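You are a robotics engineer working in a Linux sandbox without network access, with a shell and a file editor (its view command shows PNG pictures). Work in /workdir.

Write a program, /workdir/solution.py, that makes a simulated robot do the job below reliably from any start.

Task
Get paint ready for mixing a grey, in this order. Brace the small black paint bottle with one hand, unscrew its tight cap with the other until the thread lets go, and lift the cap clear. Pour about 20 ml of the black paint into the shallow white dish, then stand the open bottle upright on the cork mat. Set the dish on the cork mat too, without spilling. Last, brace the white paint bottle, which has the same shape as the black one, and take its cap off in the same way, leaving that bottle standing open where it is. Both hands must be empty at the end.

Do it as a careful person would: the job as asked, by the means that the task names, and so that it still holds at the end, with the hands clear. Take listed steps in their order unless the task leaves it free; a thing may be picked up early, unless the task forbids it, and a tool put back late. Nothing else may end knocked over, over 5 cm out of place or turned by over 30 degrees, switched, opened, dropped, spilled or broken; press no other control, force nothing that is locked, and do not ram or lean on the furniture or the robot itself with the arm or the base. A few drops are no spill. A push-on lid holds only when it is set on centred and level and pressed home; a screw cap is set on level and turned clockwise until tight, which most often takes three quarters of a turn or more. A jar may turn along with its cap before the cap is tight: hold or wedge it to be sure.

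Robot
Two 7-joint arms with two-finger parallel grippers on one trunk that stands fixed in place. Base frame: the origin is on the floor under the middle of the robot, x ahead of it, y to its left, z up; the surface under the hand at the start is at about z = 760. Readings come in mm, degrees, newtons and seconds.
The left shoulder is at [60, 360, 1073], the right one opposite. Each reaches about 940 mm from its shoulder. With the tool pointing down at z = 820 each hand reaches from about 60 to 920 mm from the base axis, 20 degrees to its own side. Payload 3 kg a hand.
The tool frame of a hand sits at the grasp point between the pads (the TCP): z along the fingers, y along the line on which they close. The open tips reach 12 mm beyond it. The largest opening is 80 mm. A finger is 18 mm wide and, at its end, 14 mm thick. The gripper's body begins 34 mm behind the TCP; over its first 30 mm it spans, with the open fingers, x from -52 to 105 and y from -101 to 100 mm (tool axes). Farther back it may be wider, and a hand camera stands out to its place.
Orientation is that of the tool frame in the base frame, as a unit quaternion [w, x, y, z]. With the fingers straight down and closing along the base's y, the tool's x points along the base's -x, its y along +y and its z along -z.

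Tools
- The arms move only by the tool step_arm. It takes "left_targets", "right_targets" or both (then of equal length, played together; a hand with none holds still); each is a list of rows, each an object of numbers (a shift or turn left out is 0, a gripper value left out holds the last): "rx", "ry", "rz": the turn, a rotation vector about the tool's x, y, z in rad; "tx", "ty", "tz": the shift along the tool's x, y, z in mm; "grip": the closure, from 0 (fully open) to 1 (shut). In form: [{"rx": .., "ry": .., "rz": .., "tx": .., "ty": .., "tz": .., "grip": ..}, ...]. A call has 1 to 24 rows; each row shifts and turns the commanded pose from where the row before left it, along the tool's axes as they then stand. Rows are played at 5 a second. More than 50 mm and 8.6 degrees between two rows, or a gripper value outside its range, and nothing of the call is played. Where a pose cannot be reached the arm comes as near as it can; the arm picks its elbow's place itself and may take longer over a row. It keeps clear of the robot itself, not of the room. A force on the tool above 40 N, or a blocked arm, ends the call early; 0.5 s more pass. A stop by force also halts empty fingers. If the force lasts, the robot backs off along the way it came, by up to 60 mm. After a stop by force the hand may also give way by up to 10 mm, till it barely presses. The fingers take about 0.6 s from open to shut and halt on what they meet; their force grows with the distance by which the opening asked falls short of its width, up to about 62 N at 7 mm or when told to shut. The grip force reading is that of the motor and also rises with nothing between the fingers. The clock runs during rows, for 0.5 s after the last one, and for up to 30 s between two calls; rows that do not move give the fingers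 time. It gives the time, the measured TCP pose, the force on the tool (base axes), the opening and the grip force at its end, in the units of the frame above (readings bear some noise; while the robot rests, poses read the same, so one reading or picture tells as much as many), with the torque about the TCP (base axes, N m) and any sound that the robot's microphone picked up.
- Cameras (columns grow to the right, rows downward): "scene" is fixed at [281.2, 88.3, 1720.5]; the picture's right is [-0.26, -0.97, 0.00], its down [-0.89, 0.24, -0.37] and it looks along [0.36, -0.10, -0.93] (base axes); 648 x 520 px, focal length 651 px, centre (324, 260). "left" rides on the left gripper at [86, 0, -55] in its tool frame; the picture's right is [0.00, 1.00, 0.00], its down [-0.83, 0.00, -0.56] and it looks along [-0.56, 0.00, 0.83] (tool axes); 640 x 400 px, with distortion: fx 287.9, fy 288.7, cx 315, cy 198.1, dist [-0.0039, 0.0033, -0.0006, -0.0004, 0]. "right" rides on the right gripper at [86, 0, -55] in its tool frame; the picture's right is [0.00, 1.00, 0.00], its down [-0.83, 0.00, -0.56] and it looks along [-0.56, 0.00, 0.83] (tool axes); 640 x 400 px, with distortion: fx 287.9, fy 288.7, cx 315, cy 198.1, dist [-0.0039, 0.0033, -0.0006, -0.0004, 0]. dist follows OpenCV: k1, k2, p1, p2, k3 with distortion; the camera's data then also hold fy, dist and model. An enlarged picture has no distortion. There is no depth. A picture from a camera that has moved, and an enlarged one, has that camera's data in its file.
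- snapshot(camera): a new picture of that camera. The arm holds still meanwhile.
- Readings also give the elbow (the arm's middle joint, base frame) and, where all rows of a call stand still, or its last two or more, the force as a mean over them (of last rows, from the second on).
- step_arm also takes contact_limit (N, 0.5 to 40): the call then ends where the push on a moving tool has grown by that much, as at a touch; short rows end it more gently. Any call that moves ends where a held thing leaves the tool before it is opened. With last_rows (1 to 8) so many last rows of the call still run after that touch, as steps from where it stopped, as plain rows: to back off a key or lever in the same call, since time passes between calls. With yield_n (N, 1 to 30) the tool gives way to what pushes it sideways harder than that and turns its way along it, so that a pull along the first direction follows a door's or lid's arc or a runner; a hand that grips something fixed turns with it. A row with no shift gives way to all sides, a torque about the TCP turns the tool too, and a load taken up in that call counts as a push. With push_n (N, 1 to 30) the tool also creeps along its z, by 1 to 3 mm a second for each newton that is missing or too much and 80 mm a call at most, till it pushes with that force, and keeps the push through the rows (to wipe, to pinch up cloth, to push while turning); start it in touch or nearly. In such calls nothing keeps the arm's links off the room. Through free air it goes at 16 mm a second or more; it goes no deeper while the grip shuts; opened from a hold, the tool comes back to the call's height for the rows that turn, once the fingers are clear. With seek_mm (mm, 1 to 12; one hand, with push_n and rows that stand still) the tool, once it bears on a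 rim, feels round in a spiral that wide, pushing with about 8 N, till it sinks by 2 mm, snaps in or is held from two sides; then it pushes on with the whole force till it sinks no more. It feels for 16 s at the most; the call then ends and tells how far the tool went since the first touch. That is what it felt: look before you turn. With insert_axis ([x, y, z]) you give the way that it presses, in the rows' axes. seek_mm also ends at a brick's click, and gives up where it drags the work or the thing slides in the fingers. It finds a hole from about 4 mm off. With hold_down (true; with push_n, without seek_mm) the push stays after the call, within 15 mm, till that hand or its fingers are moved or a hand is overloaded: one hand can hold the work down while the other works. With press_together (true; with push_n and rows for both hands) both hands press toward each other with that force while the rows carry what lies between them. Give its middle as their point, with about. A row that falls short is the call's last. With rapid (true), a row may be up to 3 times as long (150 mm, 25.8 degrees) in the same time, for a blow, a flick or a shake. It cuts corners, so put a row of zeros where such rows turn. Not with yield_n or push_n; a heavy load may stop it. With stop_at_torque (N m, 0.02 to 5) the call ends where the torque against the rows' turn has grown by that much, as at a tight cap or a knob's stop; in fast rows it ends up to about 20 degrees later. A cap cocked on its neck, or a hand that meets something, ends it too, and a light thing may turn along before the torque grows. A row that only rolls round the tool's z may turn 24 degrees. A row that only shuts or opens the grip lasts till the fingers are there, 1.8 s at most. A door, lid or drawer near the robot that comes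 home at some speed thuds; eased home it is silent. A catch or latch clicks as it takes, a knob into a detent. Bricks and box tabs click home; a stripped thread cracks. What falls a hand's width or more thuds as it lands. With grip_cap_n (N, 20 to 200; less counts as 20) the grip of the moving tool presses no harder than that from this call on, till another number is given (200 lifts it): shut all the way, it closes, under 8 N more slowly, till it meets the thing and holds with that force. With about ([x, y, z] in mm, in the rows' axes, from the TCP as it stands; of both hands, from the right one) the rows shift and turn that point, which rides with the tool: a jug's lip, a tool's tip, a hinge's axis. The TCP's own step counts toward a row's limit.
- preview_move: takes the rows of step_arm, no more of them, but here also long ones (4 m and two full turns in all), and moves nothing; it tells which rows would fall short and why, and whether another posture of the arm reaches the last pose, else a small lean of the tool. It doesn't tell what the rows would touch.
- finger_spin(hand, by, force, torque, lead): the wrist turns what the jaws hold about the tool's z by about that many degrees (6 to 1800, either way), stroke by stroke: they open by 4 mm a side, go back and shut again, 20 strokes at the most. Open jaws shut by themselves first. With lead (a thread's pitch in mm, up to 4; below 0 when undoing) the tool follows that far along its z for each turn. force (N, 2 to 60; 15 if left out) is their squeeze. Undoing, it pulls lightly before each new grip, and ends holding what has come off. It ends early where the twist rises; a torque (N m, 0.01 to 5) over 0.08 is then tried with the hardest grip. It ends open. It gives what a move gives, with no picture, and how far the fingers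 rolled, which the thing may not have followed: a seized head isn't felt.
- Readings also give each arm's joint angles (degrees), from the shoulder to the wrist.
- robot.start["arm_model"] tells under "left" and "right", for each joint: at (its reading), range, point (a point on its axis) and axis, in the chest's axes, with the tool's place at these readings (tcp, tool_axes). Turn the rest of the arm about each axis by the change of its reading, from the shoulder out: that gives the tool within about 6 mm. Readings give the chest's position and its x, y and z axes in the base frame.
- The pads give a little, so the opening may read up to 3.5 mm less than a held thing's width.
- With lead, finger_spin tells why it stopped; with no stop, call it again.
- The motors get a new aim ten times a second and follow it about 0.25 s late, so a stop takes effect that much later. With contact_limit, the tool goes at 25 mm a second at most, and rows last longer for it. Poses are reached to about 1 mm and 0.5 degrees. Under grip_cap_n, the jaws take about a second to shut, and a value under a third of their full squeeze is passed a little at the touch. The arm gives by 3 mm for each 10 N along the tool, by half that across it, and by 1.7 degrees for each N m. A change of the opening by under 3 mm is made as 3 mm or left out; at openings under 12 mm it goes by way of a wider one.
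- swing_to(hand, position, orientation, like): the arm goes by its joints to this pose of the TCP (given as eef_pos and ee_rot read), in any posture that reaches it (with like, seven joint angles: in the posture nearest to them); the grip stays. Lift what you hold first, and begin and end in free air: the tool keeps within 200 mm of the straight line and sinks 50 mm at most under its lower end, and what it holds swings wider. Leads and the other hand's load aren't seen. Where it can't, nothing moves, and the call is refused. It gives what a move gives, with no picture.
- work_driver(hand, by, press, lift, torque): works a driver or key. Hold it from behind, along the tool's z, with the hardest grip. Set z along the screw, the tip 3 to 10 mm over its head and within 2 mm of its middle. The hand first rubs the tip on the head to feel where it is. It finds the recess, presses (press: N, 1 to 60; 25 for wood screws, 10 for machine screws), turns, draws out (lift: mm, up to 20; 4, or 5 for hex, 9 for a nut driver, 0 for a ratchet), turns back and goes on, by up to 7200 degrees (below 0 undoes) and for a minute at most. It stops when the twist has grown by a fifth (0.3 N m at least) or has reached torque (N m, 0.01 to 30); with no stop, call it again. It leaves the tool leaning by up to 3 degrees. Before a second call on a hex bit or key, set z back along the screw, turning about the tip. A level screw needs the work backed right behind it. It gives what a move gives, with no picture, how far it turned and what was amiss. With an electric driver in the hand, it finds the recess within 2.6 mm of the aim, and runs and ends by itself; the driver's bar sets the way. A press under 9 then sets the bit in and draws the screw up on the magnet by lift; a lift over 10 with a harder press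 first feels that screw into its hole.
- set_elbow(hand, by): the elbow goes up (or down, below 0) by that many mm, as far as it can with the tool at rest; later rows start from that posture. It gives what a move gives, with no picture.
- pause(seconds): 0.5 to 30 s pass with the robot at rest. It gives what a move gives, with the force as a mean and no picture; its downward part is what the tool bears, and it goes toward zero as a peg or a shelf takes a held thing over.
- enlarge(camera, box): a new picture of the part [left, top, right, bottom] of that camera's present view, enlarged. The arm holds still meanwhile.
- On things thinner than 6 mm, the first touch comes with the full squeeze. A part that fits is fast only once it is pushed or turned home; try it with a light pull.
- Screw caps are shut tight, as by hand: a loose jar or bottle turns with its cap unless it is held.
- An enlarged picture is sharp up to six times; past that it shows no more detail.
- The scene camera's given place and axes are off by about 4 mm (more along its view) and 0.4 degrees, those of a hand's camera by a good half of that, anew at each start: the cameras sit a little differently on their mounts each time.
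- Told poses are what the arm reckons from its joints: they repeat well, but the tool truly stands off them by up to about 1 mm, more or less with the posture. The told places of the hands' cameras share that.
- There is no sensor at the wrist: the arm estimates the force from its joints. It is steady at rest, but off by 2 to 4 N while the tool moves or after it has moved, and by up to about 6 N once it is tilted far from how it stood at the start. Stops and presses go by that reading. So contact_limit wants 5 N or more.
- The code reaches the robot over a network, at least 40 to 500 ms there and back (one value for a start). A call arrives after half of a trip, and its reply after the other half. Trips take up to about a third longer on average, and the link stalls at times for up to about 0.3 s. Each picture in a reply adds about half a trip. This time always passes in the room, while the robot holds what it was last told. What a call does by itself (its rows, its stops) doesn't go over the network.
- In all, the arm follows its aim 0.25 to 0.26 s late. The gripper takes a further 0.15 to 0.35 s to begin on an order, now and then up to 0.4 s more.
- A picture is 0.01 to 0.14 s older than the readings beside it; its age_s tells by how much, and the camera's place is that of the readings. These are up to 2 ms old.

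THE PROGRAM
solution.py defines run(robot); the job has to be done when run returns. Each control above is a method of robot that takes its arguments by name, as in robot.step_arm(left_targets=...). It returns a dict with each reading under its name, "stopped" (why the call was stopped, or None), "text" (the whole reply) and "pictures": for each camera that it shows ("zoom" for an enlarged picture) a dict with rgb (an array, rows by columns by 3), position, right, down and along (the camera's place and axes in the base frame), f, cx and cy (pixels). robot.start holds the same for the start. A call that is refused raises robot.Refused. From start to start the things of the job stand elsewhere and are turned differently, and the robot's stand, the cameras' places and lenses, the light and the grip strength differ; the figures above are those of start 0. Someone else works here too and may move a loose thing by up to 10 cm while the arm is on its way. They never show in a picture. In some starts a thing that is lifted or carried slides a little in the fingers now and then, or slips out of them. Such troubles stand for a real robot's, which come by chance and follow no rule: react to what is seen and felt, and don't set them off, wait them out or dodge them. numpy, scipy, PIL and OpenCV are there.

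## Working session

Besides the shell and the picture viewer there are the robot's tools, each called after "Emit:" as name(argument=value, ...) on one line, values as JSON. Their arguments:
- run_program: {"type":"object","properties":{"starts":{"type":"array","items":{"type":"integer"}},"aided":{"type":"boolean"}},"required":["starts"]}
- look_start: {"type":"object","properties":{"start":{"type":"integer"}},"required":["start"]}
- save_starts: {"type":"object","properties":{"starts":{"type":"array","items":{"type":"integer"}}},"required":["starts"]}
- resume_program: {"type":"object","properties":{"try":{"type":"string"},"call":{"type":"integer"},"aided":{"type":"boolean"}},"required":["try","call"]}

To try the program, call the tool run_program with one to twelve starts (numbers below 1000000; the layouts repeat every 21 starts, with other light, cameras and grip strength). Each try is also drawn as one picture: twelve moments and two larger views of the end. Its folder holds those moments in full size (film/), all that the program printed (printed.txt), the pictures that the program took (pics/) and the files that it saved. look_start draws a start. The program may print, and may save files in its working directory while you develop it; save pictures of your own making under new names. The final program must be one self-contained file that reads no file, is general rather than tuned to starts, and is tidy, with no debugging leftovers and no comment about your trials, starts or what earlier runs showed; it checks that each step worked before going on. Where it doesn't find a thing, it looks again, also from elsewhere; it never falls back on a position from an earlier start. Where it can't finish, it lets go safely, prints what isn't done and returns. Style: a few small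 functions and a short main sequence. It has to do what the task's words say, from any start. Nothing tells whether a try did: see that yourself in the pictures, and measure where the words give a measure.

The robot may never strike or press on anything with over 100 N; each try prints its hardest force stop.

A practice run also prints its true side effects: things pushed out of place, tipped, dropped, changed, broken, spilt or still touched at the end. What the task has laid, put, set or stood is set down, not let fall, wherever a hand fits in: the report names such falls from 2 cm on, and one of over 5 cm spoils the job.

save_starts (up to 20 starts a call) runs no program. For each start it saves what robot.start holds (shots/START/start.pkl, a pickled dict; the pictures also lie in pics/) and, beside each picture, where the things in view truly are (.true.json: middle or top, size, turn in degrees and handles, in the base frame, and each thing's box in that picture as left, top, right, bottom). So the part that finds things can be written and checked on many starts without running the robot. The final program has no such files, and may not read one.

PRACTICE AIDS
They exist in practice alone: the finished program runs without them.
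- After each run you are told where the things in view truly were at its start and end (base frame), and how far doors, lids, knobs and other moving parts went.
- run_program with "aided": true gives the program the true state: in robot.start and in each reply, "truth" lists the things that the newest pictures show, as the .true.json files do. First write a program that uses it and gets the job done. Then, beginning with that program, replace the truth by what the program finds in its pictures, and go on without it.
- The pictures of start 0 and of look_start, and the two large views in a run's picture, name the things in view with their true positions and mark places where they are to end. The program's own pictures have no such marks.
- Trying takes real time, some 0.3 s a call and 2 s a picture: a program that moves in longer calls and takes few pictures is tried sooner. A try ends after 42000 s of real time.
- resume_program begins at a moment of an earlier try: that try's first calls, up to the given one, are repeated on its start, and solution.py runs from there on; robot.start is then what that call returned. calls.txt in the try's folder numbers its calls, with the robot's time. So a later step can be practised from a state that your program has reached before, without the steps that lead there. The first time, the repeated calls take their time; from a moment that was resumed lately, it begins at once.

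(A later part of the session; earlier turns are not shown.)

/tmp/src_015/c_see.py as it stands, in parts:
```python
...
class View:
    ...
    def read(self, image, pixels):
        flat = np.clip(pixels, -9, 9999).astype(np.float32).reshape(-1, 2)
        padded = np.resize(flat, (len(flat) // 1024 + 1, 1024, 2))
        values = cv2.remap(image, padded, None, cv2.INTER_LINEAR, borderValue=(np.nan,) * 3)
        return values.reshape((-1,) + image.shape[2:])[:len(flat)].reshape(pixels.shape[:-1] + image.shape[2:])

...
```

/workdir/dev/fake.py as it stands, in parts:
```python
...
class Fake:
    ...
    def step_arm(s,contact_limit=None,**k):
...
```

```bash
cd /workdir; cat src/h_act.py src/i_pour.py src/j_main.py; cat dev/debug.py
```

```text
# ---------------------------------------------------------------- handling

def holds(rig, hand, thing):
    return thing.width[0] < rig.gap(hand) < thing.width[1]


def take(rig, thing, way):
    """Bring the open hand round a thing, looking again at each stage, and grip it."""
    hand = way.hand
    if rig.holder(thing):
        return
    rig.jaws(hand, thing.opening)
    travel(rig, hand, way.first)
    for stage in (0, 1):
        look(rig, hand, thing)
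        frame = pose(thing.place, axes(way.frames[0]))
        poses = thing.approach(frame @ way.grip) + [frame @ way.grip]
        rig.way_out[hand] = poses[stage::-1]
        rig.move(hand, poses[stage:stage + 2], step=18)
    look(rig)
    rig.jaws(hand, 0)
    if not holds(rig, hand, thing):
        rig.jaws(hand, thing.opening)
        raise Lost(f"the {thing.name} was missed")
    rig.held[hand], rig.grip[hand], rig.way_out[hand] = thing, way.grip, []
    thing.home = thing.place if thing.home is None else thing.home
    thing.turned -= yaw_of(frame)


def carry(rig, hand, frames):
    thing = rig.held[hand]
    stopped = rig.glide(hand, [frame @ rig.grip[hand] for frame in frames], *thing.pace)
    if not holds(rig, hand, thing):
        let_go(rig, hand)
        rig.caps = [cap for cap in rig.caps if cap is not thing]
        raise Lost(f"the {thing.name} slipped out")
    if stopped:
        raise Retry(f"the {hand} hand was stopped: {stopped}")


def lower(rig, hand):
    """Let what a hand holds down until it stands."""
    place = spot(rig.carried(hand))
    bottom = shifted(rig.aim[hand], (level_under(rig, place) - place[2] - 7) * Z)
    for _ in range(3):
        before = rig.aim[hand][2, 3]
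        stopped = rig.glide(hand, [bottom], step=2, contact_limit=6)
        if not stopped or rig.aim[hand][2, 3] < bottom[2, 3] + 10 or before - rig.aim[hand][2, 3] < 1:
            return


def stand(rig, hand):
    """Stand a held thing down; if it touches early, it has slid and must be taken anew."""
    lower(rig, hand)
    place = spot(rig.carried(hand))
    if place[2] > level_under(rig, place) + 5:
        raise Stuck(f"the {rig.held[hand].name} has slid in the fingers")


def check_grip(rig, hand):
    """Look at what a hand holds just over the bench, and feel for the bench if it seems to have slid."""
    thing, frame = rig.held[hand], rig.carried(hand)
    if thing.parts and frame[2, 3] < TABLE + LIFT + 5:
        view = View(rig.picture(hand)[0], rig.camera_error[hand])
        if thing.has_slid(view, rig.tool(hand) @ np.linalg.inv(rig.grip[hand])):
            if not is_firm(rig, thing, spot(frame)):
                raise Stuck(f"the {thing.name} seems to have slid in the fingers")
            stand(rig, hand)
            carry(rig, hand, [frame])


def convey(rig, hand, frames):
    """Carry a thing along frames, making sure on the way that it clears the mat's edge."""
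    thing, keys = rig.held[hand], [rig.carried(hand), *frames]
    path = [frame for a, b in zip(keys, keys[1:]) for frame in line(a, b, *thing.pace)]
    edge = np.argmax(rig.mat.margin(spot(np.array(path))) > -thing.radius - 8)
    if edge:
        carry(rig, hand, path[:edge])
        check_grip(rig, hand)
    carry(rig, hand, path[edge:])


def let_go(rig, hand):
    thing, frame = rig.held[hand], rig.carried(hand)
    frame[2, 3] = level_under(rig, spot(frame))
    thing.frame, thing.turned = pose(spot(frame)), thing.turned + yaw_of(frame)
    rig.jaws(hand, thing.opening)
    rig.held[hand], rig.way_out[hand] = None, thing.approach(rig.aim[hand])[::-1]


def release(rig):
    """Stand down whatever the hands hold, and draw them back."""
    for thing in sorted(filter(None, rig.held.values()), key=lambda thing: not isinstance(thing, Cap)):
        hand = rig.holder(thing)
        rest(rig)
        if isinstance(thing, Cap) or not is_firm(rig, thing, spot(rig.carried(hand))):
            set_down(rig, thing, to_side)
        else:
            lower(rig, hand)
            let_go(rig, hand)
    rest(rig)


def fetch(rig, thing, errand):
    """A way to run an errand, after making room for it or changing hands if need be."""
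    for _ in range(3):
        ways = []
        for _ in range(6):
            ways += plan(rig, thing, errand) if len(ways) < 30 else []
        if ways:
            return min(ways, key=lambda way: way.cost)
        way = plan_change(rig, thing, lambda twin, same: plan(twin, same, errand))
        if way:
            deliver(rig, thing, way)
        elif rig.holder(thing) or errand is not to_pour:
            break
        else:
            way = plan_change(rig, rig.dish, lambda twin, _: plan(twin, twin.black, to_pour))
            deliver(rig, rig.dish, way or fetch(rig, rig.dish, to_middle))
    raise Stuck(f"there is no way to carry the {thing.name}")


def deliver(rig, thing, way):
    """Carry a thing along a way, stand it there and draw back."""
    take(rig, thing, way)
    convey(rig, way.hand, way.frames[1:-1] + [shifted(way.frames[-1], (TABLE + LIFT - way.frames[-1][2, 3]) * Z)])
    if way.frames[-1][2, 3] > TABLE:
        look(rig)
    lower(rig, way.hand)
    let_go(rig, way.hand)
    rest(rig)


def set_down(rig, thing, errand):
    deliver(rig, thing, fetch(rig, thing, errand))


def twist_off(rig, hand, cap, first, last):
    """Turn a cap back stroke by stroke, until a light pull takes it off. Gives whether it is in the hand."""
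    arc = np.degrees(norm(offset(first, last)[1]))
    for done in np.arange(0, 1200, arc):
        rise = [min(angle / 90, 3) * Z for angle in (done, done + arc)]
        rig.move(hand, [shifted(first, rise[0])], step=10, degrees=8)
        rig.jaws(hand, 0)
        if Bottle.neck[0] < rig.gap(hand) < Bottle.neck[1]:
            return False
        if not holds(rig, hand, cap):
            break
        rig.move(hand, [shifted(last, rise[1])], degrees=8)
        if done + arc > 350:
            if not rig.glide(hand, [shifted(last, 18 * Z)], step=1.5, contact_limit=9) and holds(rig, hand, cap):
                return True
        rig.jaws(hand, cap.opening)
    raise Stuck("the cap did not come off")


def unscrew(rig, twist, slide):
    """Take the cap off the braced bottle and lift it clear."""
    hand, cap, frames = twist.hand, Cap("cap"), [shifted(frame, slide) for frame in twist.frames]
    tools = [frame @ twist.grip for frame in frames]
    rig.jaws(hand, cap.opening)
    travel(rig, hand, twist.first)
    rig.way_out[hand] = tools[2:]
    try:
        rig.move(hand, cap.approach(tools[0]), step=18)
        if twist_off(rig, hand, cap, *tools[:2]):
            rig.held[hand], rig.grip[hand], rig.way_out[hand] = cap, twist.grip, []
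    finally:
        if not rig.held[hand]:
            rig.jaws(hand, cap.opening)
    if rig.held[hand]:
        rig.caps.append(cap)
        carry(rig, hand, frames[2:])


def uncap(rig, bottle):
    """Brace a bottle with one hand, unscrew its cap with the other and put the cap aside."""
    if bottle.capped:
        release(rig)
        pair = plan_uncapping(rig, bottle)
        if not pair:
            deliver(rig, bottle, plan_change(rig, bottle, pairs_at) or fetch(rig, bottle, to_middle))
            raise Retry(f"the {bottle.name} had to be brought within reach of both hands")
        brace, twist = pair
        take(rig, bottle, brace)
        if brace.frames[1:]:
            convey(rig, brace.hand, brace.frames[1:-1])
            stand(rig, brace.hand)
        bottle.tries += 1
        unscrew(rig, twist, (spot(rig.carried(brace.hand)) - spot(brace.frames[-1])) * (1 - Z))
        bottle.capped, bottle.parts = False, bottle.open_parts
    for cap in rig.caps:
        if rig.holder(cap):
            set_down(rig, cap, to_side)
    rest(rig)


def leave_in_place(rig, bottle):
    """Let go of a bottle where it stood before it was braced."""
    hand = rig.holder(bottle)
    if hand and norm((spot(rig.carried(hand)) - bottle.home)[:2]) < 8:
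        let_go(rig, hand)
        rest(rig)
    else:
        set_down(rig, bottle, to_home)


# ---------------------------------------------------------------- pouring

WANTED = 20.0
ML_PER_DEGREE = 2.6  # the most that a degree of tilt can pour from a bottle of this size


def lean(rig, way, tilts):
    """Take the bottle through tilts over the dish, swivelling as its way was planned."""
    yaws = np.unwrap([bearing(frame[:3, 1]) - 90 for frame in way.frames[-len(TILTS):]], period=360)
    carry(rig, way.hand, [pouring(rig.dish.place, np.interp(tilt, TILTS, yaws), tilt) for tilt in tilts])


def gauge(rig, way, tilt, wait=2.5):
    """The ml of paint in the dish after the bottle has been held at a tilt."""
    lean(rig, way, [tilt])
    rig.call("pause", seconds=wait)
    return rig.dish.paint(rig.view(way.hand))


def pour(rig):
    """Tilt the bottle a little further each time, never so far that too much could run out."""
    way, bottle = fetch(rig, rig.black, to_pour), rig.black
    take(rig, bottle, way)
    convey(rig, way.hand, way.frames[1:1 - len(TILTS)])
    look(rig)
    check_grip(rig, way.hand)
    try:
        lean(rig, way, [20, 40])
        look(rig, way.hand, rig.dish)
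        amount = gauge(rig, way, max(bottle.poured_at - 20, 45), wait=0.5)
        while amount < WANTED - 2 and bottle.poured_at < TILTS[-1]:
            bottle.poured_at += min((WANTED - amount) / ML_PER_DEGREE, 5)
            amount = gauge(rig, way, bottle.poured_at)
            if amount > 5:
                amount = gauge(rig, way, bottle.poured_at - 20)
    finally:
        if rig.holder(bottle):
            now = np.degrees(np.arccos(np.clip(rig.carried(way.hand)[2, 2], -1, 1)))
            lean(rig, way, [tilt for tilt in TILTS[::-1] if tilt <= now])
    bottle.poured = True
    print(f"Poured about {amount:.0f} ml." if amount > WANTED - 4 else f"The bottle gave only {amount:.0f} ml.")


# ---------------------------------------------------------------- the job

def is_open(rig, bottle):
    return not bottle.capped and not any(rig.holder(cap) for cap in rig.caps)


def is_on_mat(rig, thing):
    return thing.frame is not None and not rig.holder(thing) and rig.mat.margin(thing.place) > thing.foot


def is_home(rig, thing):
    return thing.home is not None and not rig.holder(thing) and norm((thing.place - thing.home)[:2]) < 20


def steps_left(rig):
    """The steps of the job that are not done, in their order, each with what does it."""
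    black, white, dish = rig.black, rig.white, rig.dish
    steps = [("uncap the black bottle", black.poured or is_open(rig, black), lambda: uncap(rig, black)),
             ("pour the black paint", black.poured, lambda: pour(rig)),
             ("stand the black bottle on the mat", is_on_mat(rig, black), lambda: set_down(rig, black, to_mat)),
             ("set the dish on the mat", is_on_mat(rig, dish), lambda: set_down(rig, dish, to_mat)),
             ("uncap the white bottle", is_open(rig, white), lambda: uncap(rig, white)),
             ("leave the white bottle standing", is_home(rig, white), lambda: leave_in_place(rig, white))]
    return [(name, act) for name, done, act in steps if not done]


def recover(rig, trouble):
    if isinstance(trouble, Stuck):
        release(rig)
    rest(rig)
    if isinstance(trouble, Lost):
        survey(rig)


def run(robot):
    rig, trouble = Rig(robot), Lost()
    for _ in range(ROUNDS):
        try:
            if trouble:
                recover(rig, trouble)
            for _, act in steps_left(rig)[:1]:
                act()
            look(rig)
            trouble = None
            if not steps_left(rig):
                return
        except (Retry, robot.Refused) as error:
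            print(f"Planning anew: {error}")
            trouble = error
    try:
        release(rig)
    except (Retry, robot.Refused) as error:
        print(f"Could not draw back: {error}")
    print("Not done:", "; ".join(name for name, _ in steps_left(rig)))


# ================= development hooks (not part of the final program)
import pickle as _pk, time as _tm, warnings as _w, traceback as _tb
_w.simplefilter("ignore")
_LOG = open("log.txt", "w"); _N = [0]; _T = [0.0]
def _say(*a): print("[%d %.0fs]" % (_N[0], _T[0]), *a, file=_LOG, flush=True)
def _r(v, n=1): return np.round(np.asarray(v, float), n).tolist()
_call = Rig.call
def _dcall(self, control, **k):
    reply = getattr(self.robot, control)(**k); _N[0] += 1; _T[0] = reply.get("time_s", _T[0])
    self.now.update({key: reply[key] for key in self.now if key in reply})
    h = k.get("hand") or next((x for x in HANDS if x + "_targets" in k), None)
    if h:
        rows = k.get(h + "_targets", [])
        _say("  ", control, h[0], len(rows), {a: b for a, b in k.items() if a in ("contact_limit",)} or "", rows[0].get("grip", "") if rows else "", _r(self.now[h + "_eef_pos"]), "F", _r(self.now[h + "_wrist_force"]), "gap", self.now[h + "_finger_gap"], "q", _r(self.posture(h), 0), reply["stopped"] or "", [l for l in reply["text"].split("\n") if "sound" in l.lower() or "heard" in l.lower()] or "")
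    for t in reply.get("truth") or []: pass
    return reply["stopped"]
Rig.call = _dcall
_pic = Rig.picture; _SH = []
def _dpic(self, camera):
    out = _pic(self, camera); _N[0] += 1
    _SH.append(dict(n=_N[0], t=_T[0], camera=camera, picture={k: v for k, v in out[0].items() if k != "rgb"}, jpg=cv2.imencode(".jpg", out[0]["rgb"], [1, 97])[1], cover=out[1], aim=deepcopy(self.aim), grip=deepcopy(self.grip), held={h: t and t.name for h, t in self.held.items()}, err=deepcopy(self.camera_error), tone=deepcopy(self.bench_tone), frames={t.name: t.frame for t in (self.black, self.white, self.dish, self.mat)}))
    return out
Rig.picture = _dpic
def _wrap(name, show=None):
    f = globals()[name]
    def g(*a, **k):
        t = _tm.process_time(); out = f(*a, **k)
        _say(name, *[getattr(x, "name", None) or getattr(x, "__name__", "") for x in a[1:]], show(out, *a) if show else "", "cpu %.1f" % (_tm.process_time() - t))
        return out
    globals()[name] = g
def _way(w): return "%s pitch %.0f cost %.0f %s" % (w.hand, np.degrees(np.arcsin(-w.grip[2, 2])), w.cost, [_r(np.r_[spot(f), yaw_of(f)], 0) for f in w.frames[:5]]) if w else None
def _things(o, rig, *a): return {t.name[:2]: _r(t.place) for t in (rig.black, rig.white, rig.dish, rig.mat)}
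_wrap("survey", _things); _wrap("look", _things)
_wrap("plan", lambda o, *a: (len(o), _way(o[0] if o else None)))
_wrap("plan_uncapping", lambda o, *a: o and (_way(o[0]), _way(o[1])))
_wrap("gauge", lambda o, rig, w, t, *a: "%.2f ml tilt %.1f %s" % (o, t, _r(rig.dish.__dict__.pop("note", []), 2)))
for _n in ("take", "lower", "let_go", "unscrew", "stand", "check_grip"): _wrap(_n)
_rec = recover
def recover(rig, trouble):
    _say("RECOVER", type(trouble).__name__, trouble); _RIG[:] = [rig]; _rec(rig, trouble)
_RIG = []
_run = run
def run(robot):
    try: _run(robot)
    except Exception: _say(_tb.format_exc()); print(_tb.format_exc()[-600:])
    finally:
        _pk.dump(_SH, open("shots.pkl", "wb"))
        if _RIG and _RIG[0].bench: _pk.dump(_RIG[0].bench.tops, open("tops.pkl", "wb"))
        print("calls", _N[0], "time", _T[0])
```

```bash
cd /workdir; ls runs/019_start100 runs/019_start99; cat runs/019_start100/printed.txt; echo; sed -n 1,8p runs/019_start100/calls.txt; wc -l runs/019_start100/calls.txt runs/020_start100/calls.txt; cat runs/019_start99/printed.txt; cat runs/019_start97/printed.txt
```

```text
runs/019_start100:
calls.txt
film
film.png
pics
printed.txt
solution.py

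runs/019_start99:
calls.txt
film
film.png
pics
printed.txt
solution.py
Poured about 20 ml.

1 2.7 s swing_to
2 4.5 s swing_to
3 5.8 s step_arm
4 8.1 s swing_to
5 8.2 s snapshot
6 10.4 s swing_to
7 10.6 s snapshot
8 13.1 s swing_to
  251 runs/019_start100/calls.txt
  252 runs/020_start100/calls.txt
  503 total
Poured about 21 ml.
numpy/lib/_nanfunctions_impl.py:1216: RuntimeWarning: All-NaN slice encountered
  return fnb._ureduce(a, func=_nanmedian, keepdims=keepdims,
Planning anew: the dish slipped out
Planning anew: there is no way to carry the black bottle
Poured about 20 ml.
numpy/lib/_nanfunctions_impl.py:1216: RuntimeWarning: All-NaN slice encountered
  return fnb._ureduce(a, func=_nanmedian, keepdims=keepdims,
```

```bash
cd /workdir; python - <<'E'
a=open('runs/019_start100/calls.txt').read().split('\n')
for l in a[140:215]: print(l[:110])
E
echo ------; grep -n "" runs/020_start100/log.txt | sed -n 1,400p | awk -F'[][]' '{split($2,a," "); if (a[1]>=145 && a[1]<=205) print}' | cut -c1-210
```

```text
141 233.9 s step_arm
142 237.1 s pause
143 237.3 s snapshot
144 238.9 s step_arm
145 242.0 s pause
146 242.2 s snapshot
147 246.0 s step_arm
148 246.2 s snapshot
149 246.4 s snapshot
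150 246.7 s snapshot
151 250.4 s step_arm
152 250.6 s snapshot
153 253.1 s step_arm
154 253.2 s snapshot
155 253.5 s snapshot
156 253.8 s snapshot
157 256.2 s step_arm
158 258.3 s step_arm
159 260.8 s step_arm
160 263.1 s swing_to
161 265.2 s swing_to
162 267.1 s swing_to
163 267.3 s snapshot
164 267.5 s snapshot
165 267.8 s snapshot
166 271.6 s step_arm
167 273.4 s swing_to
168 275.2 s swing_to
169 275.3 s snapshot
170 275.6 s snapshot
171 275.9 s snapshot
172 277.9 s step_arm
173 278.0 s snapshot
174 278.3 s snapshot
175 278.6 s snapshot
176 280.1 s step_arm
177 280.3 s snapshot
178 280.6 s snapshot
179 280.8 s snapshot
180 282.6 s step_arm
181 287.3 s step_arm
182 287.5 s snapshot
183 290.9 s step_arm
184 291.1 s snapshot
185 291.3 s snapshot
186 291.6 s snapshot
187 294.0 s step_arm
188 295.7 s step_arm
189 298.0 s step_arm
190 299.8 s swing_to
191 302.3 s swing_to
192 303.8 s swing_to
193 303.9 s snapshot
194 304.2 s snapshot
195 304.5 s snapshot
196 308.4 s step_arm
197 310.4 s swing_to
198 312.3 s swing_to
199 314.2 s swing_to
200 315.7 s swing_to
201 315.9 s snapshot
202 316.1 s snapshot
203 316.4 s snapshot
204 318.8 s step_arm
205 319.0 s snapshot
206 319.2 s snapshot
207 319.5 s snapshot
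208 321.3 s step_arm
209 321.4 s snapshot
210 321.7 s snapshot
211 322.0 s snapshot
212 324.0 s step_arm
213 325.2 s step_arm
214 327.7 s swing_to
215 329.6 s step_arm
------
127:[146 241s] gauge   20.19 ml tilt 74.1 [] cpu 0.1
128:[147 246s]    step_arm l 18   [491.6, -65.1, 833.1] F [2.6, 2.5, -1.8] gap 33.7 q [43.0, 53.0, 24.0, 91.0, -76.0, 101.0, -31.0]  
129:[150 246s] look {'bl': [408.1, -19.9, 760.0], 'wh': [589.5, -327.0, 760.0], 'di': [547.3, 2.1, 760.0], 'co': [694.9, -135.2, 760.0]} cpu 0.1
130:[150 246s] plan black bottle to_mat (179, 'left pitch 18 cost 563 [[492.0, -66.0, 778.0, 51.0], [492.0, -66.0, 778.0, 51.0], [557.0, -132.0, 778.0, 45.0], [680.0, -77.0, 778.0, 34.0], [680.0, -77.0, 768.0, 
131:[150 246s] take black bottle   cpu 0.0
132:[151 251s]    step_arm l 14   [607.3, -108.7, 832.5] F [0.9, 0.5, -1.5] gap 33.7 q [44.0, 62.0, 18.0, 73.0, -86.0, 90.0, -46.0]  
133:[153 254s]    step_arm l 13 {'contact_limit': 6}  [608.0, -108.6, 815.4] F [2.0, 1.2, 0.0] gap 33.7 q [44.0, 64.0, 17.0, 71.0, -86.0, 90.0, -45.0] stopped in row 12 (left hand): the force on the tool change
134:[153 254s] lower   cpu 0.0
135:[153 254s] stand   cpu 0.0
136:[154 255s]    step_arm l 2   [607.8, -108.5, 832.9] F [1.9, 0.4, -3.0] gap 33.7 q [44.0, 62.0, 17.0, 73.0, -86.0, 90.0, -46.0]  
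137:[154 255s] check_grip   cpu 0.1
138:[155 258s]    step_arm l 8   [679.7, -76.1, 832.4] F [2.9, 1.5, -0.2] gap 33.7 q [39.0, 61.0, 13.0, 74.0, -92.0, 78.0, -48.0]  
139:[158 258s] look {'bl': [408.1, -19.9, 760.0], 'wh': [589.5, -327.0, 760.0], 'di': [547.3, 2.1, 760.0], 'co': [694.9, -135.2, 760.0]} cpu 0.1
140:[159 261s]    step_arm l 9 {'contact_limit': 6}  [679.6, -76.6, 823.5] F [3.0, 2.4, 0.3] gap 33.7 q [39.0, 62.0, 13.0, 74.0, -93.0, 78.0, -48.0] stopped in row 8 (left hand): the force on the tool changed b
141:[159 261s] lower   cpu 0.0
142:[160 263s]    step_arm l 3  0.0 [679.6, -76.6, 823.5] F [2.9, 2.6, -0.1] gap 79.9 q [39.0, 62.0, 13.0, 74.0, -93.0, 78.0, -48.0]  
143:[160 263s] let_go   cpu 0.0
144:[161 265s]    step_arm l 9   [629.8, -109.4, 942.4] F [3.8, 1.5, 0.8] gap 79.9 q [42.0, 47.0, 16.0, 82.0, -87.0, 83.0, -52.0]  
145:[162 267s]    swing_to l 0   [570.9, -13.0, 1007.5] F [1.4, 1.5, -0.7] gap 79.9 q [30.0, 26.0, 20.0, 96.0, -48.0, 81.0, -36.0]  
146:[163 269s]    swing_to l 0   [560.1, 142.7, 1045.1] F [0.9, 0.4, -1.8] gap 79.9 q [16.0, 12.0, 16.0, 105.0, -22.0, 84.0, -29.0]  
147:[164 271s]    swing_to l 0   [470.1, 433.9, 1115.9] F [0.9, 1.9, 1.7] gap 79.9 q [-4.0, -11.0, -16.0, 123.0, 19.0, 91.0, -26.0]  
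148:[167 271s] look {'bl': [679.6, -76.8, 768.0], 'wh': [589.5, -327.0, 760.0], 'di': [547.3, 2.1, 760.0], 'co': [694.9, -135.2, 760.0]} cpu 0.1
149:[167 271s] plan dish to_mat (50, 'right pitch 63 cost 1006 [[547.0, 2.0, 760.0, 0.0], [547.0, 2.0, 778.0, 0.0], [534.0, -104.0, 778.0, -0.0], [691.0, -173.0, 778.0, -8.0], [691.0, -173.0, 768.0, -8.0]]') cp
150:[168 275s]    step_arm r 3  0.7875 [470.1, -433.1, 1115.9] F [0.3, 1.5, -0.6] gap 17.5 q [-3.0, -11.0, -17.0, 123.0, 19.0, 91.0, -26.0]  
151:[169 277s]    swing_to r 0   [541.9, -329.8, 953.8] F [0.1, 2.3, -1.4] gap 17.5 q [-8.0, 7.0, 19.0, 127.0, -28.0, 65.0, -8.0]  
152:[170 279s]    swing_to r 0   [482.3, 3.0, 915.0] F [-0.8, 1.8, -1.2] gap 17.5 q [-20.0, 24.0, 63.0, 132.0, -76.0, 38.0, 10.0]  
153:[173 279s] look  dish {'bl': [679.6, -76.8, 768.0], 'wh': [589.5, -327.0, 760.0], 'di': [546.2, 1.2, 760.0], 'co': [694.9, -135.2, 760.0]} cpu 0.1
154:[174 282s]    step_arm r 6   [480.5, 1.6, 824.9] F [0.6, 1.9, -0.8] gap 17.5 q [-9.0, 36.0, 50.0, 129.0, -93.0, 39.0, 23.0]  
155:[177 282s] look  dish {'bl': [679.6, -76.8, 768.0], 'wh': [589.5, -327.0, 760.0], 'di': [546.2, 1.2, 760.0], 'co': [694.9, -135.2, 760.0]} cpu 0.1
156:[178 284s]    step_arm r 4   [501.7, 0.8, 784.9] F [0.3, 0.9, -0.6] gap 17.5 q [-7.0, 43.0, 46.0, 124.0, -99.0, 40.0, 24.0]  
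157:[181 284s] look {'bl': [679.6, -76.8, 768.0], 'wh': [589.5, -327.0, 760.0], 'di': [546.2, 1.2, 760.0], 'co': [694.9, -135.2, 760.0]} cpu 0.1
158:[182 286s]    step_arm r 3  1.0 [501.7, 0.9, 785.3] F [1.1, 1.0, 0.6] gap 4.1 q [-7.0, 43.0, 46.0, 124.0, -99.0, 40.0, 24.0]  
159:[182 286s] take dish   cpu 0.3
160:[183 291s]    step_arm r 18   [533.3, -121.3, 802.8] F [-0.1, 1.2, -1.9] gap 4.1 q [-21.0, 34.0, 44.0, 132.0, -102.0, 30.0, 21.0]  
161:[184 291s] check_grip   cpu 0.1
162:[185 294s]    step_arm r 14   [646.9, -166.6, 803.0] F [-1.1, 1.2, -2.9] gap 4.0 q [-22.0, 42.0, 39.0, 117.0, -93.0, 30.0, 6.0]  
163:[188 294s] look {'bl': [679.6, -76.8, 768.0], 'wh': [589.5, -327.0, 760.0], 'di': [546.2, 1.2, 760.0], 'co': [694.9, -135.2, 760.0]} cpu 0.1
164:[189 297s]    step_arm r 9 {'contact_limit': 6}  [646.8, -166.3, 793.3] F [-1.1, 1.4, -1.1] gap 4.1 q [-21.0, 44.0, 39.0, 116.0, -95.0, 30.0, 8.0] stopped in row 7 (right hand): the force on the tool change
165:[189 297s] lower   cpu 0.0
166:[190 299s]    step_arm r 3  0.7875 [646.8, -166.3, 793.3] F [-1.2, 1.3, -0.8] gap 17.1 q [-21.0, 44.0, 39.0, 116.0, -95.0, 30.0, 8.0]  
167:[190 299s] let_go   cpu 0.0
168:[191 301s]    step_arm r 8   [626.1, -164.1, 923.3] F [-0.3, 1.4, -2.9] gap 17.1 q [-33.0, 24.0, 52.0, 126.0, -71.0, 30.0, -8.0]  
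169:[192 304s]    swing_to r 0   [574.6, -419.1, 975.0] F [-0.3, 1.2, -1.2] gap 17.1 q [-17.0, 7.0, 17.0, 125.0, -26.0, 60.0, -18.0]  
170:[193 306s]    swing_to r 0   [470.7, -433.9, 1115.6] F [0.9, 0.8, -1.3] gap 17.1 q [-3.0, -11.0, -17.0, 123.0, 19.0, 91.0, -26.0]  
171:[196 306s] look {'bl': [679.6, -76.8, 768.0], 'wh': [589.5, -327.0, 760.0], 'di': [690.9, -172.4, 768.0], 'co': [694.9, -135.2, 760.0]} cpu 0.1
172:[196 306s] plan_uncapping white bottle ('left pitch 8 cost 685 [[590.0, -327.0, 760.0, -20.0]]', 'right pitch 60 cost 1451 [[590.0, -327.0, 844.0, 115.0], [590.0, -327.0, 844.0, -155.0], [590.0, -327.0, 874
173:[197 309s]    step_arm l 3  0.0 [470.6, 433.6, 1116.2] F [2.3, 0.6, 1.9] gap 79.9 q [-4.0, -11.0, -16.0, 123.0, 19.0, 91.0, -26.0]  
174:[198 311s]    swing_to l 0   [622.2, 299.6, 1080.3] F [1.5, 1.3, -2.2] gap 79.9 q [22.0, 8.0, -4.0, 111.0, -42.0, 77.0, -24.0]  
175:[199 314s]    swing_to l 0   [596.2, -166.3, 1085.5] F [1.8, 2.1, 2.5] gap 79.9 q [48.0, 27.0, 8.0, 98.0, -102.0, 63.0, -22.0]  
176:[200 315s]    swing_to l 0   [535.5, -260.7, 1066.6] F [2.1, 5.0, 3.5] gap 79.9 q [51.0, 32.0, 13.0, 95.0, -115.0, 60.0, -23.0]  
177:[201 318s]    swing_to l 0   [533.3, -306.9, 933.4] F [1.9, 3.7, 2.4] gap 79.9 q [49.0, 48.0, 15.0, 86.0, -129.0, 56.0, -44.0]  
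178:[204 318s] look  white bottle {'bl': [679.6, -76.8, 768.0], 'wh': [588.7, -326.8, 760.0], 'di': [690.9, -172.4, 768.0], 'co': [694.9, -135.2, 760.0]} cpu 0.1
179:[205 321s]    step_arm l 8   [532.4, -307.0, 813.0] F [1.7, 3.6, 2.1] gap 79.9 q [52.0, 63.0, 13.0, 78.0, -133.0, 59.0, -37.0]  
```

```bash
cd /workdir; python - <<'E'
import re
def load(p):
    out=[];t0=0
    for l in open(p):
        n,t,_,k=l.split()[:4]; out.append((int(n),round(float(t)-t0,1),k)); t0=float(t)
    return out
a=load('runs/019_start100/calls.txt'); b=load('runs/020_start100/calls.txt')
log={}
for l in open('runs/020_start100/log.txt'):
    m=re.match(r'\[(\d+) \d+s\]    (step_arm.*)',l)
    if m: log[int(m.group(1))]=re.sub(r' q \[.*?\]','',m.group(2))[:140]
for n,d,k in a:
    if k!='step_arm': continue
    m=n if n<=152 else (n+2 if n<=192 else n+1)
    if m<=len(b): print(n,d,'|',b[m-1][1],b[m-1][2][:4],log.get(m,'')) if (30<n<80 or n>200 or abs(d-b[m-1][1])>0.3) else None
E
```

```text
10 2.3 | 1.5 step step_arm l 3  0.0 [470.5, 433.1, 1115.8] F [-1.2, 0.2, 1.3] gap 79.9  
18 10.5 | 9.6 step step_arm l 3  0.0 [470.6, 432.8, 1116.4] F [1.7, 0.7, 2.9] gap 79.9  
31 2.2 | 2.2 step step_arm l 3  1.0 [456.4, 144.3, 812.9] F [1.8, 0.9, 3.9] gap 33.1  
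32 1.6 | 1.7 step step_arm r 3  0.525 [470.8, -433.5, 1116.2] F [0.6, 0.5, -0.8] gap 38.2  
35 1.9 | 1.9 step step_arm r 6   [434.7, 140.7, 897.2] F [0.0, 0.9, -0.5] gap 38.2  
36 1.7 | 1.7 step step_arm r 5   [456.7, 144.3, 857.8] F [-1.0, 1.3, -1.2] gap 38.2  
37 1.6 | 1.7 step step_arm r 3  1.0 [456.9, 144.0, 857.9] F [0.0, 0.1, -1.0] gap 22.5  
38 2.3 | 2.2 step step_arm r 8   [456.9, 144.7, 858.6] F [0.2, -1.0, -1.5] gap 22.5  
39 1.7 | 1.7 step step_arm r 3  0.525 [456.9, 144.3, 858.5] F [0.0, -0.4, -1.3] gap 38.5  
40 2.3 | 2.3 step step_arm r 8   [457.1, 143.9, 858.2] F [1.0, 2.1, -1.0] gap 38.5  
41 1.6 | 1.7 step step_arm r 3  1.0 [456.9, 143.9, 858.2] F [0.5, 2.2, -0.7] gap 22.7  
42 2.3 | 2.3 step step_arm r 8   [456.5, 143.8, 859.1] F [2.2, 1.6, -1.0] gap 22.7  
43 1.5 | 1.6 step step_arm r 3  0.525 [456.7, 143.6, 859.2] F [0.5, 1.0, -0.7] gap 37.6  
44 2.3 | 2.3 step step_arm r 8   [456.7, 143.9, 859.8] F [0.1, 1.9, -1.2] gap 37.6  
45 1.6 | 1.7 step step_arm r 3  1.0 [455.6, 143.9, 859.8] F [-1.3, 2.9, -1.0] gap 22.3  
46 2.3 | 2.2 step step_arm r 8   [456.4, 143.2, 860.4] F [1.1, -2.0, -1.3] gap 22.3  
47 1.5 | 1.7 step step_arm r 3  0.525 [456.6, 143.1, 860.4] F [0.5, -0.4, -0.6] gap 38.3  
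48 2.3 | 2.3 step step_arm r 8   [455.9, 142.7, 859.9] F [-0.4, 0.7, -1.0] gap 38.3  
49 1.6 | 1.7 step step_arm r 3  1.0 [455.5, 143.2, 860.0] F [-0.9, 1.7, -0.5] gap 22.5  
50 2.3 | 2.3 step step_arm r 8   [456.2, 143.1, 860.7] F [0.5, -1.6, -1.6] gap 22.5  
51 1.7 | 1.6 step step_arm r 3  0.525 [455.8, 143.4, 860.8] F [-0.7, -0.2, -1.6] gap 38.5  
52 2.3 | 2.3 step step_arm r 8   [455.8, 142.8, 860.6] F [-0.2, 0.7, -0.1] gap 38.5  
53 1.7 | 1.7 step step_arm r 3  1.0 [455.5, 143.1, 860.7] F [-0.8, 1.6, 0.1] gap 22.7  
54 2.2 | 2.3 step step_arm r 8   [455.8, 143.1, 861.2] F [0.5, -1.9, -0.6] gap 22.7  
55 1.7 | 1.6 step step_arm r 3  0.525 [455.9, 143.1, 861.1] F [-0.5, -0.6, -1.0] gap 37.6  
56 2.3 | 2.3 step step_arm r 8   [455.3, 142.8, 860.8] F [-0.5, 1.1, -1.5] gap 37.6  
57 1.7 | 1.7 step step_arm r 3  1.0 [455.3, 142.9, 860.9] F [-0.3, 1.4, -1.5] gap 22.5  
58 2.3 | 2.3 step step_arm r 8   [456.0, 142.9, 861.1] F [0.9, -0.4, -1.8] gap 22.5  
59 2.7 | 2.7 step step_arm r 10 {'contact_limit': 9}  [455.5, 143.0, 875.4] F [0.7, -0.2, -1.5] gap 22.5  
60 2.0 | 1.9 step step_arm r 6   [411.0, 64.5, 896.9] F [1.2, -1.2, -1.4] gap 22.5  
61 3.0 | 3.1 step step_arm r 9   [396.5, 89.0, 790.9] F [0.5, 0.9, -1.6] gap 22.5  
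62 2.6 | 2.7 step step_arm r 13 {'contact_limit': 6}  [396.0, 89.0, 775.3] F [0.7, 0.4, -0.1] gap 22.5 stopped in row 10 (right hand): the force on the tool c
63 1.7 | 1.7 step step_arm r 3  0.525 [396.0, 89.1, 775.3] F [1.0, 1.1, -1.1] gap 38.5  
64 2.3 | 2.3 step step_arm r 8   [380.8, 72.5, 904.2] F [0.3, 0.3, -2.0] gap 38.5  
70 14.4 | 13.4 step step_arm l 19   [407.8, -21.0, 831.3] F [1.5, 1.8, 3.5] gap 33.1  
71 3.0 | 3.1 step step_arm l 13 {'contact_limit': 6}  [407.6, -21.4, 812.6] F [1.7, 2.8, 3.7] gap 33.1 stopped in row 12 (left hand): the force on the tool ch
72 1.9 | 1.9 step step_arm l 3  0.0 [407.6, -21.4, 812.7] F [1.5, 2.7, 3.7] gap 79.9  
73 2.5 | 2.5 step step_arm l 9   [439.5, 29.6, 932.5] F [1.4, 1.3, 4.2] gap 79.9  
75 4.8 | 5.4 step step_arm l 3  0.0 [470.9, 433.5, 1116.1] F [2.6, 0.1, 0.9] gap 79.9  
90 3.3 | 2.8 step step_arm l 11   [490.9, -66.5, 833.2] F [2.2, 1.1, -0.5] gap 33.8  
95 2.5 | 2.9 step step_arm l 10   [517.7, -38.7, 829.0] F [-0.9, 2.3, -1.5] gap 33.8  
105 1.8 | 1.2 step step_arm l 2   [519.0, -39.7, 823.5] F [0.4, 1.4, -0.9] gap 33.8  
147 3.8 | 4.6 step step_arm l 18   [491.6, -65.1, 833.1] F [2.6, 2.5, -1.8] gap 33.7  
151 3.7 | 4.2 step step_arm l 14   [607.3, -108.7, 832.5] F [0.9, 0.5, -1.5] gap 33.7  
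166 3.8 | 3.4 step step_arm r 3  0.7875 [470.1, -433.1, 1115.9] F [0.3, 1.5, -0.6] gap 17.5  
181 4.7 | 4.3 step step_arm r 18   [533.3, -121.3, 802.8] F [-0.1, 1.2, -1.9] gap 4.1  
196 3.9 | 2.6 step step_arm l 3  0.0 [470.6, 433.6, 1116.2] F [2.3, 0.6, 1.9] gap 79.9  
204 2.4 | 2.4 step step_arm l 8   [532.4, -307.0, 813.0] F [1.7, 3.6, 2.1] gap 79.9  
208 1.8 | 1.7 step step_arm l 5   [589.7, -326.3, 812.9] F [2.4, 1.6, 1.7] gap 79.9  
212 2.0 | 2.4 step step_arm l 3  1.0 [589.5, -326.3, 813.1] F [2.3, 1.6, 1.9] gap 34.0  
213 1.2 | 1.5 step step_arm r 3  0.525 [470.8, -433.6, 1115.8] F [1.8, 1.6, -1.0] gap 38.2  
215 1.9 | 1.9 step step_arm r 6   [598.8, -347.5, 897.1] F [0.9, 1.1, -0.6] gap 38.2  
216 1.7 | 1.7 step step_arm r 5   [589.2, -326.9, 857.7] F [0.6, -0.1, -0.1] gap 38.2  
217 1.6 | 1.7 step step_arm r 3  1.0 [589.5, -326.8, 858.0] F [2.3, 1.3, 0.4] gap 22.7  
218 3.1 | 3.0 step step_arm r 12   [590.3, -326.7, 859.0] F [1.3, 4.4, -2.1] gap 22.7  
219 1.7 | 1.7 step step_arm r 3  0.525 [590.3, -327.0, 858.9] F [0.2, 2.4, -1.4] gap 37.6  
220 3.1 | 3.1 step step_arm r 12   [589.2, -327.6, 859.0] F [0.4, -0.3, -0.4] gap 37.6  
221 1.6 | 2.1 step step_arm r 3  1.0 [589.9, -327.1, 859.4] F [1.8, -0.1, 0.1] gap 22.3  
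222 3.1 | 3.0 step step_arm r 12   [590.5, -326.3, 860.4] F [1.2, 4.3, -2.5] gap 22.3  
223 1.5 | 1.7 step step_arm r 3  0.525 [590.1, -327.3, 860.1] F [0.5, 0.5, -1.7] gap 38.3  
224 3.1 | 3.1 step step_arm r 12   [590.2, -327.5, 859.9] F [0.6, 1.2, -2.6] gap 38.3  
225 1.7 | 1.7 step step_arm r 3  1.0 [590.4, -327.2, 860.1] F [1.3, 1.4, -2.5] gap 22.7  
226 3.0 | 3.0 step step_arm r 12   [591.6, -326.3, 861.2] F [0.7, 5.5, -0.5] gap 22.7  
227 1.5 | 1.7 step step_arm r 3  0.525 [590.5, -327.2, 861.2] F [0.8, 2.5, -0.6] gap 37.6  
228 3.1 | 3.1 step step_arm r 12   [590.7, -328.1, 861.6] F [1.0, 1.2, -0.9] gap 37.6  
229 1.7 | 1.7 step step_arm r 3  1.0 [590.7, -328.0, 861.2] F [0.9, 1.1, -0.5] gap 22.5  
230 3.0 | 3.0 step step_arm r 12   [590.9, -326.4, 861.0] F [1.9, 4.4, -1.5] gap 22.5  
231 2.7 | 2.7 step step_arm r 10 {'contact_limit': 9}  [590.6, -327.5, 876.1] F [-0.1, 1.5, -1.4] gap 22.5  
232 2.5 | 2.6 step step_arm r 9   [675.4, -358.6, 898.5] F [0.5, 0.2, 0.1] gap 22.5  
233 3.0 | 2.9 step step_arm r 10   [551.3, -457.0, 792.3] F [-0.1, 0.5, -0.2] gap 22.5  
234 2.9 | 3.0 step step_arm r 13 {'contact_limit': 6}  [552.3, -457.0, 775.6] F [-0.1, 0.6, -0.2] gap 22.5 stopped in row 11 (right hand): the force on the too
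235 1.7 | 1.6 step step_arm r 3  0.525 [552.3, -457.0, 775.6] F [0.1, 0.5, -0.4] gap 38.5  
236 2.3 | 2.3 step step_arm r 8   [571.7, -468.0, 903.4] F [-0.5, -0.1, -1.7] gap 38.5  
243 1.9 | 2.2 step step_arm l 3  0.0 [589.6, -326.8, 813.2] F [1.5, 3.5, 2.2] gap 79.9  
244 2.5 | 2.4 step step_arm l 9   [533.0, -305.5, 933.2] F [2.6, 1.5, 3.3] gap 79.9  
```

View /workdir/runs/019_start99/film.png

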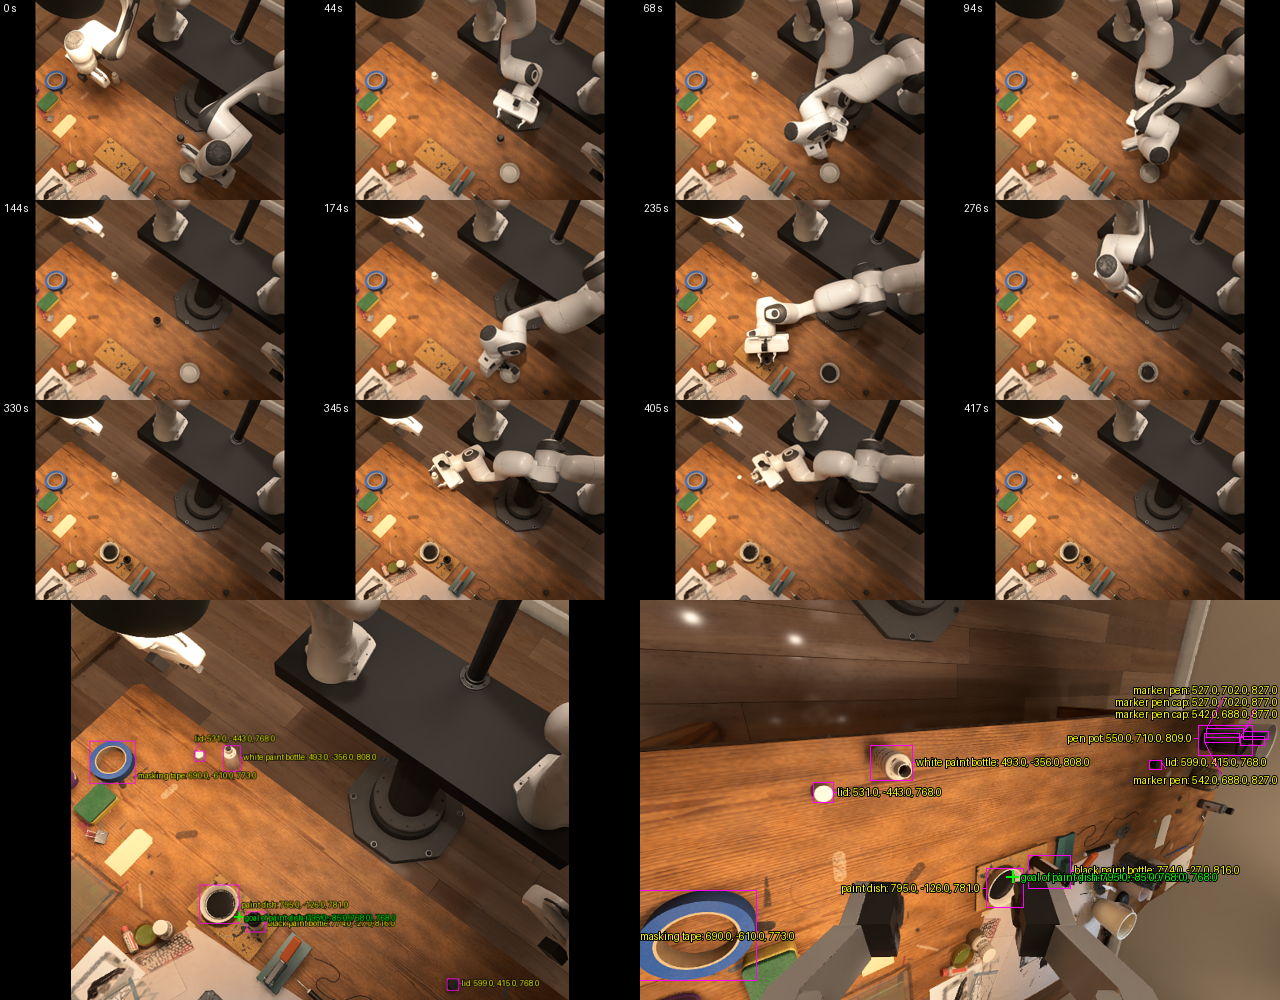

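View /workdir/runs/019_start97/film.png

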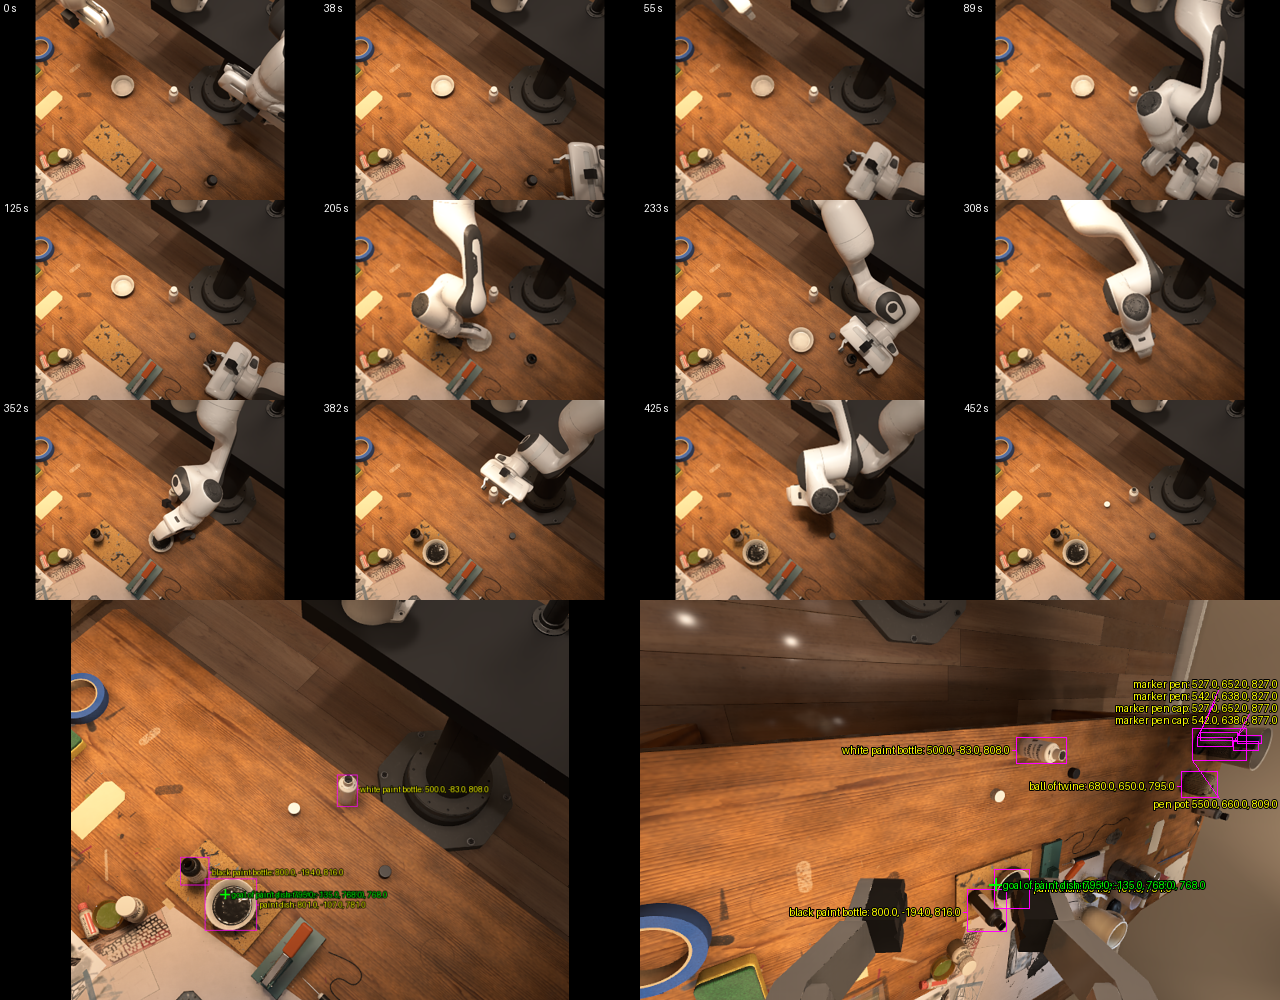

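```bash
cd /workdir; cat > solution.py <<'E'
def run(robot):
    print(robot.start["text"][:700])
E
```

```text
(no output)
```

Emit:
resume_program(try="019_start100", call=157)

```text
start 100: the program ran to its end; ended at 256 s after 0 calls; force stops 1, the hardest at 40 N; side effects: paint black is still touched; picture: runs/021_start100/film.png
truly, at the start (base frame, mm): black paint bottle middle [457.0, 144.0, 808.0], turned -137.0 degrees; paint dish middle [547.0, 2.0, 773.0], turned 156.0 degrees; cork piercing mat top [695.0, -135.0, 768.0], turned 90.0 degrees; white paint bottle middle [590.0, -327.0, 808.0], turned 99.0 degrees; lid middle [590.0, -327.0, 852.0], turned 99.0 degrees; punch lever middle [693.0, 30.0, 826.0], turned to -0.0 degrees (shut 0.0, open 24.0); lid middle [457.0, 144.0, 852.0], turned -137.0 degrees; awl middle [718.0, 158.0, 767.0], turned -93.0 degrees; black lacing cord middle [660.0, 195.0, 761.0]; lever punch middle [702.0, 30.0, 782.0], turned 90.0 degrees; mask cut-out middle [695.0, 295.0, 761.0], turned -180.0 degrees; cork piercing mat middle [695.0, -135.0, 764.0], turned 90.0 degrees; rinse jar middle [820.0, 334.0, 813.0], turned 90.0 degrees; long eyelash yarn middle [843.0, 179.0, 761.0]; plastic card middle [836.0, 251.0, 767.0], turned 90.0 degrees; paint palette middle [850.0, 226.0, 765.0], turned 90.0 degrees
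truly, at the end (base frame, mm): black paint bottle middle [680.0, -79.0, 816.0], turned -162.0 degrees; paint dish middle [547.0, 2.0, 773.0], turned 156.0 degrees; cork piercing mat top [695.0, -135.0, 768.0], turned 90.0 degrees; white paint bottle middle [590.0, -327.0, 808.0], turned 99.0 degrees; cork piercing mat middle [695.0, -135.0, 764.0], turned 90.0 degrees; punch lever middle [693.0, 30.0, 826.0], turned to -0.0 degrees (shut 0.0, open 24.0); lever punch middle [702.0, 30.0, 782.0], turned 90.0 degrees; lid middle [821.0, -237.0, 818.0], turned -120.0 degrees; medium jar middle [821.0, -237.0, 790.0], turned -120.0 degrees; brick stencil middle [863.0, -208.0, 760.0], its own corners [[916.0, -261.0, 760.0], [937.0, -210.0, 760.0], [810.0, -156.0, 760.0], [789.0, -207.0, 760.0]], 100% lying open; awl middle [718.0, 158.0, 767.0], turned -93.0 degrees; lid middle [590.0, -327.0, 852.0], turned 99.0 degrees; shallow paint pot middle [857.0, -269.0, 768.0], turned 90.0 degrees; printed tag middle [938.0, -31.0, 761.0], turned 88.0 degrees; black lacing cord middle [660.0, 195.0, 761.0]; small glue bottle middle [888.0, -291.0, 768.0], turned 159.0 degrees
truly, parts that move: punch lever turns from 0 (shut) to 24 (open) degrees: -0 at the start, -0 to -0 on the way, -0 at the end; binder clip handle turns from 0 (shut) to 32 (open) degrees: -0 at the start, -0 to -0 on the way, -0 at the end
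time_s: 256.2
left_eef_pos: [679.4, -79.9, 823.2]
left_ee_rot: [-0.186, 0.769, 0.255, 0.556]
left_wrist_force: [2.3, 0.8, -1.7]
left_wrist_torque: [-0.01, 0.33, 0.0]
left_finger_gap: 33.5
left_grasp_force: 64.2
left_joint angles: [39.1, 64.6, 15.2, 68.9, -91.4, 81.6, -49.3]
left_elbow: [294.1, 141.9, 1136.8]
right_eef_pos: [470.7, -432.9, 1116.1]
right_ee_rot: [-0.115, -0.03, 0.959, 0.256]
right_wrist_force: [0.4, 0.5, -1.2]
right_wrist_torque: [0.02, -0.09, -0.16]
right_finger_gap: 38.5
right_grasp_force: 0.0
right_joint angles: [-3.1, -10.8, -16.6, 123.1, 19.4, 91.2, -26.0]
right_elbow: [77.1, -384.0, 1398.0]
left joints allow a turn about the tool's z of: [160.0, -160.0]
chest position: [
```

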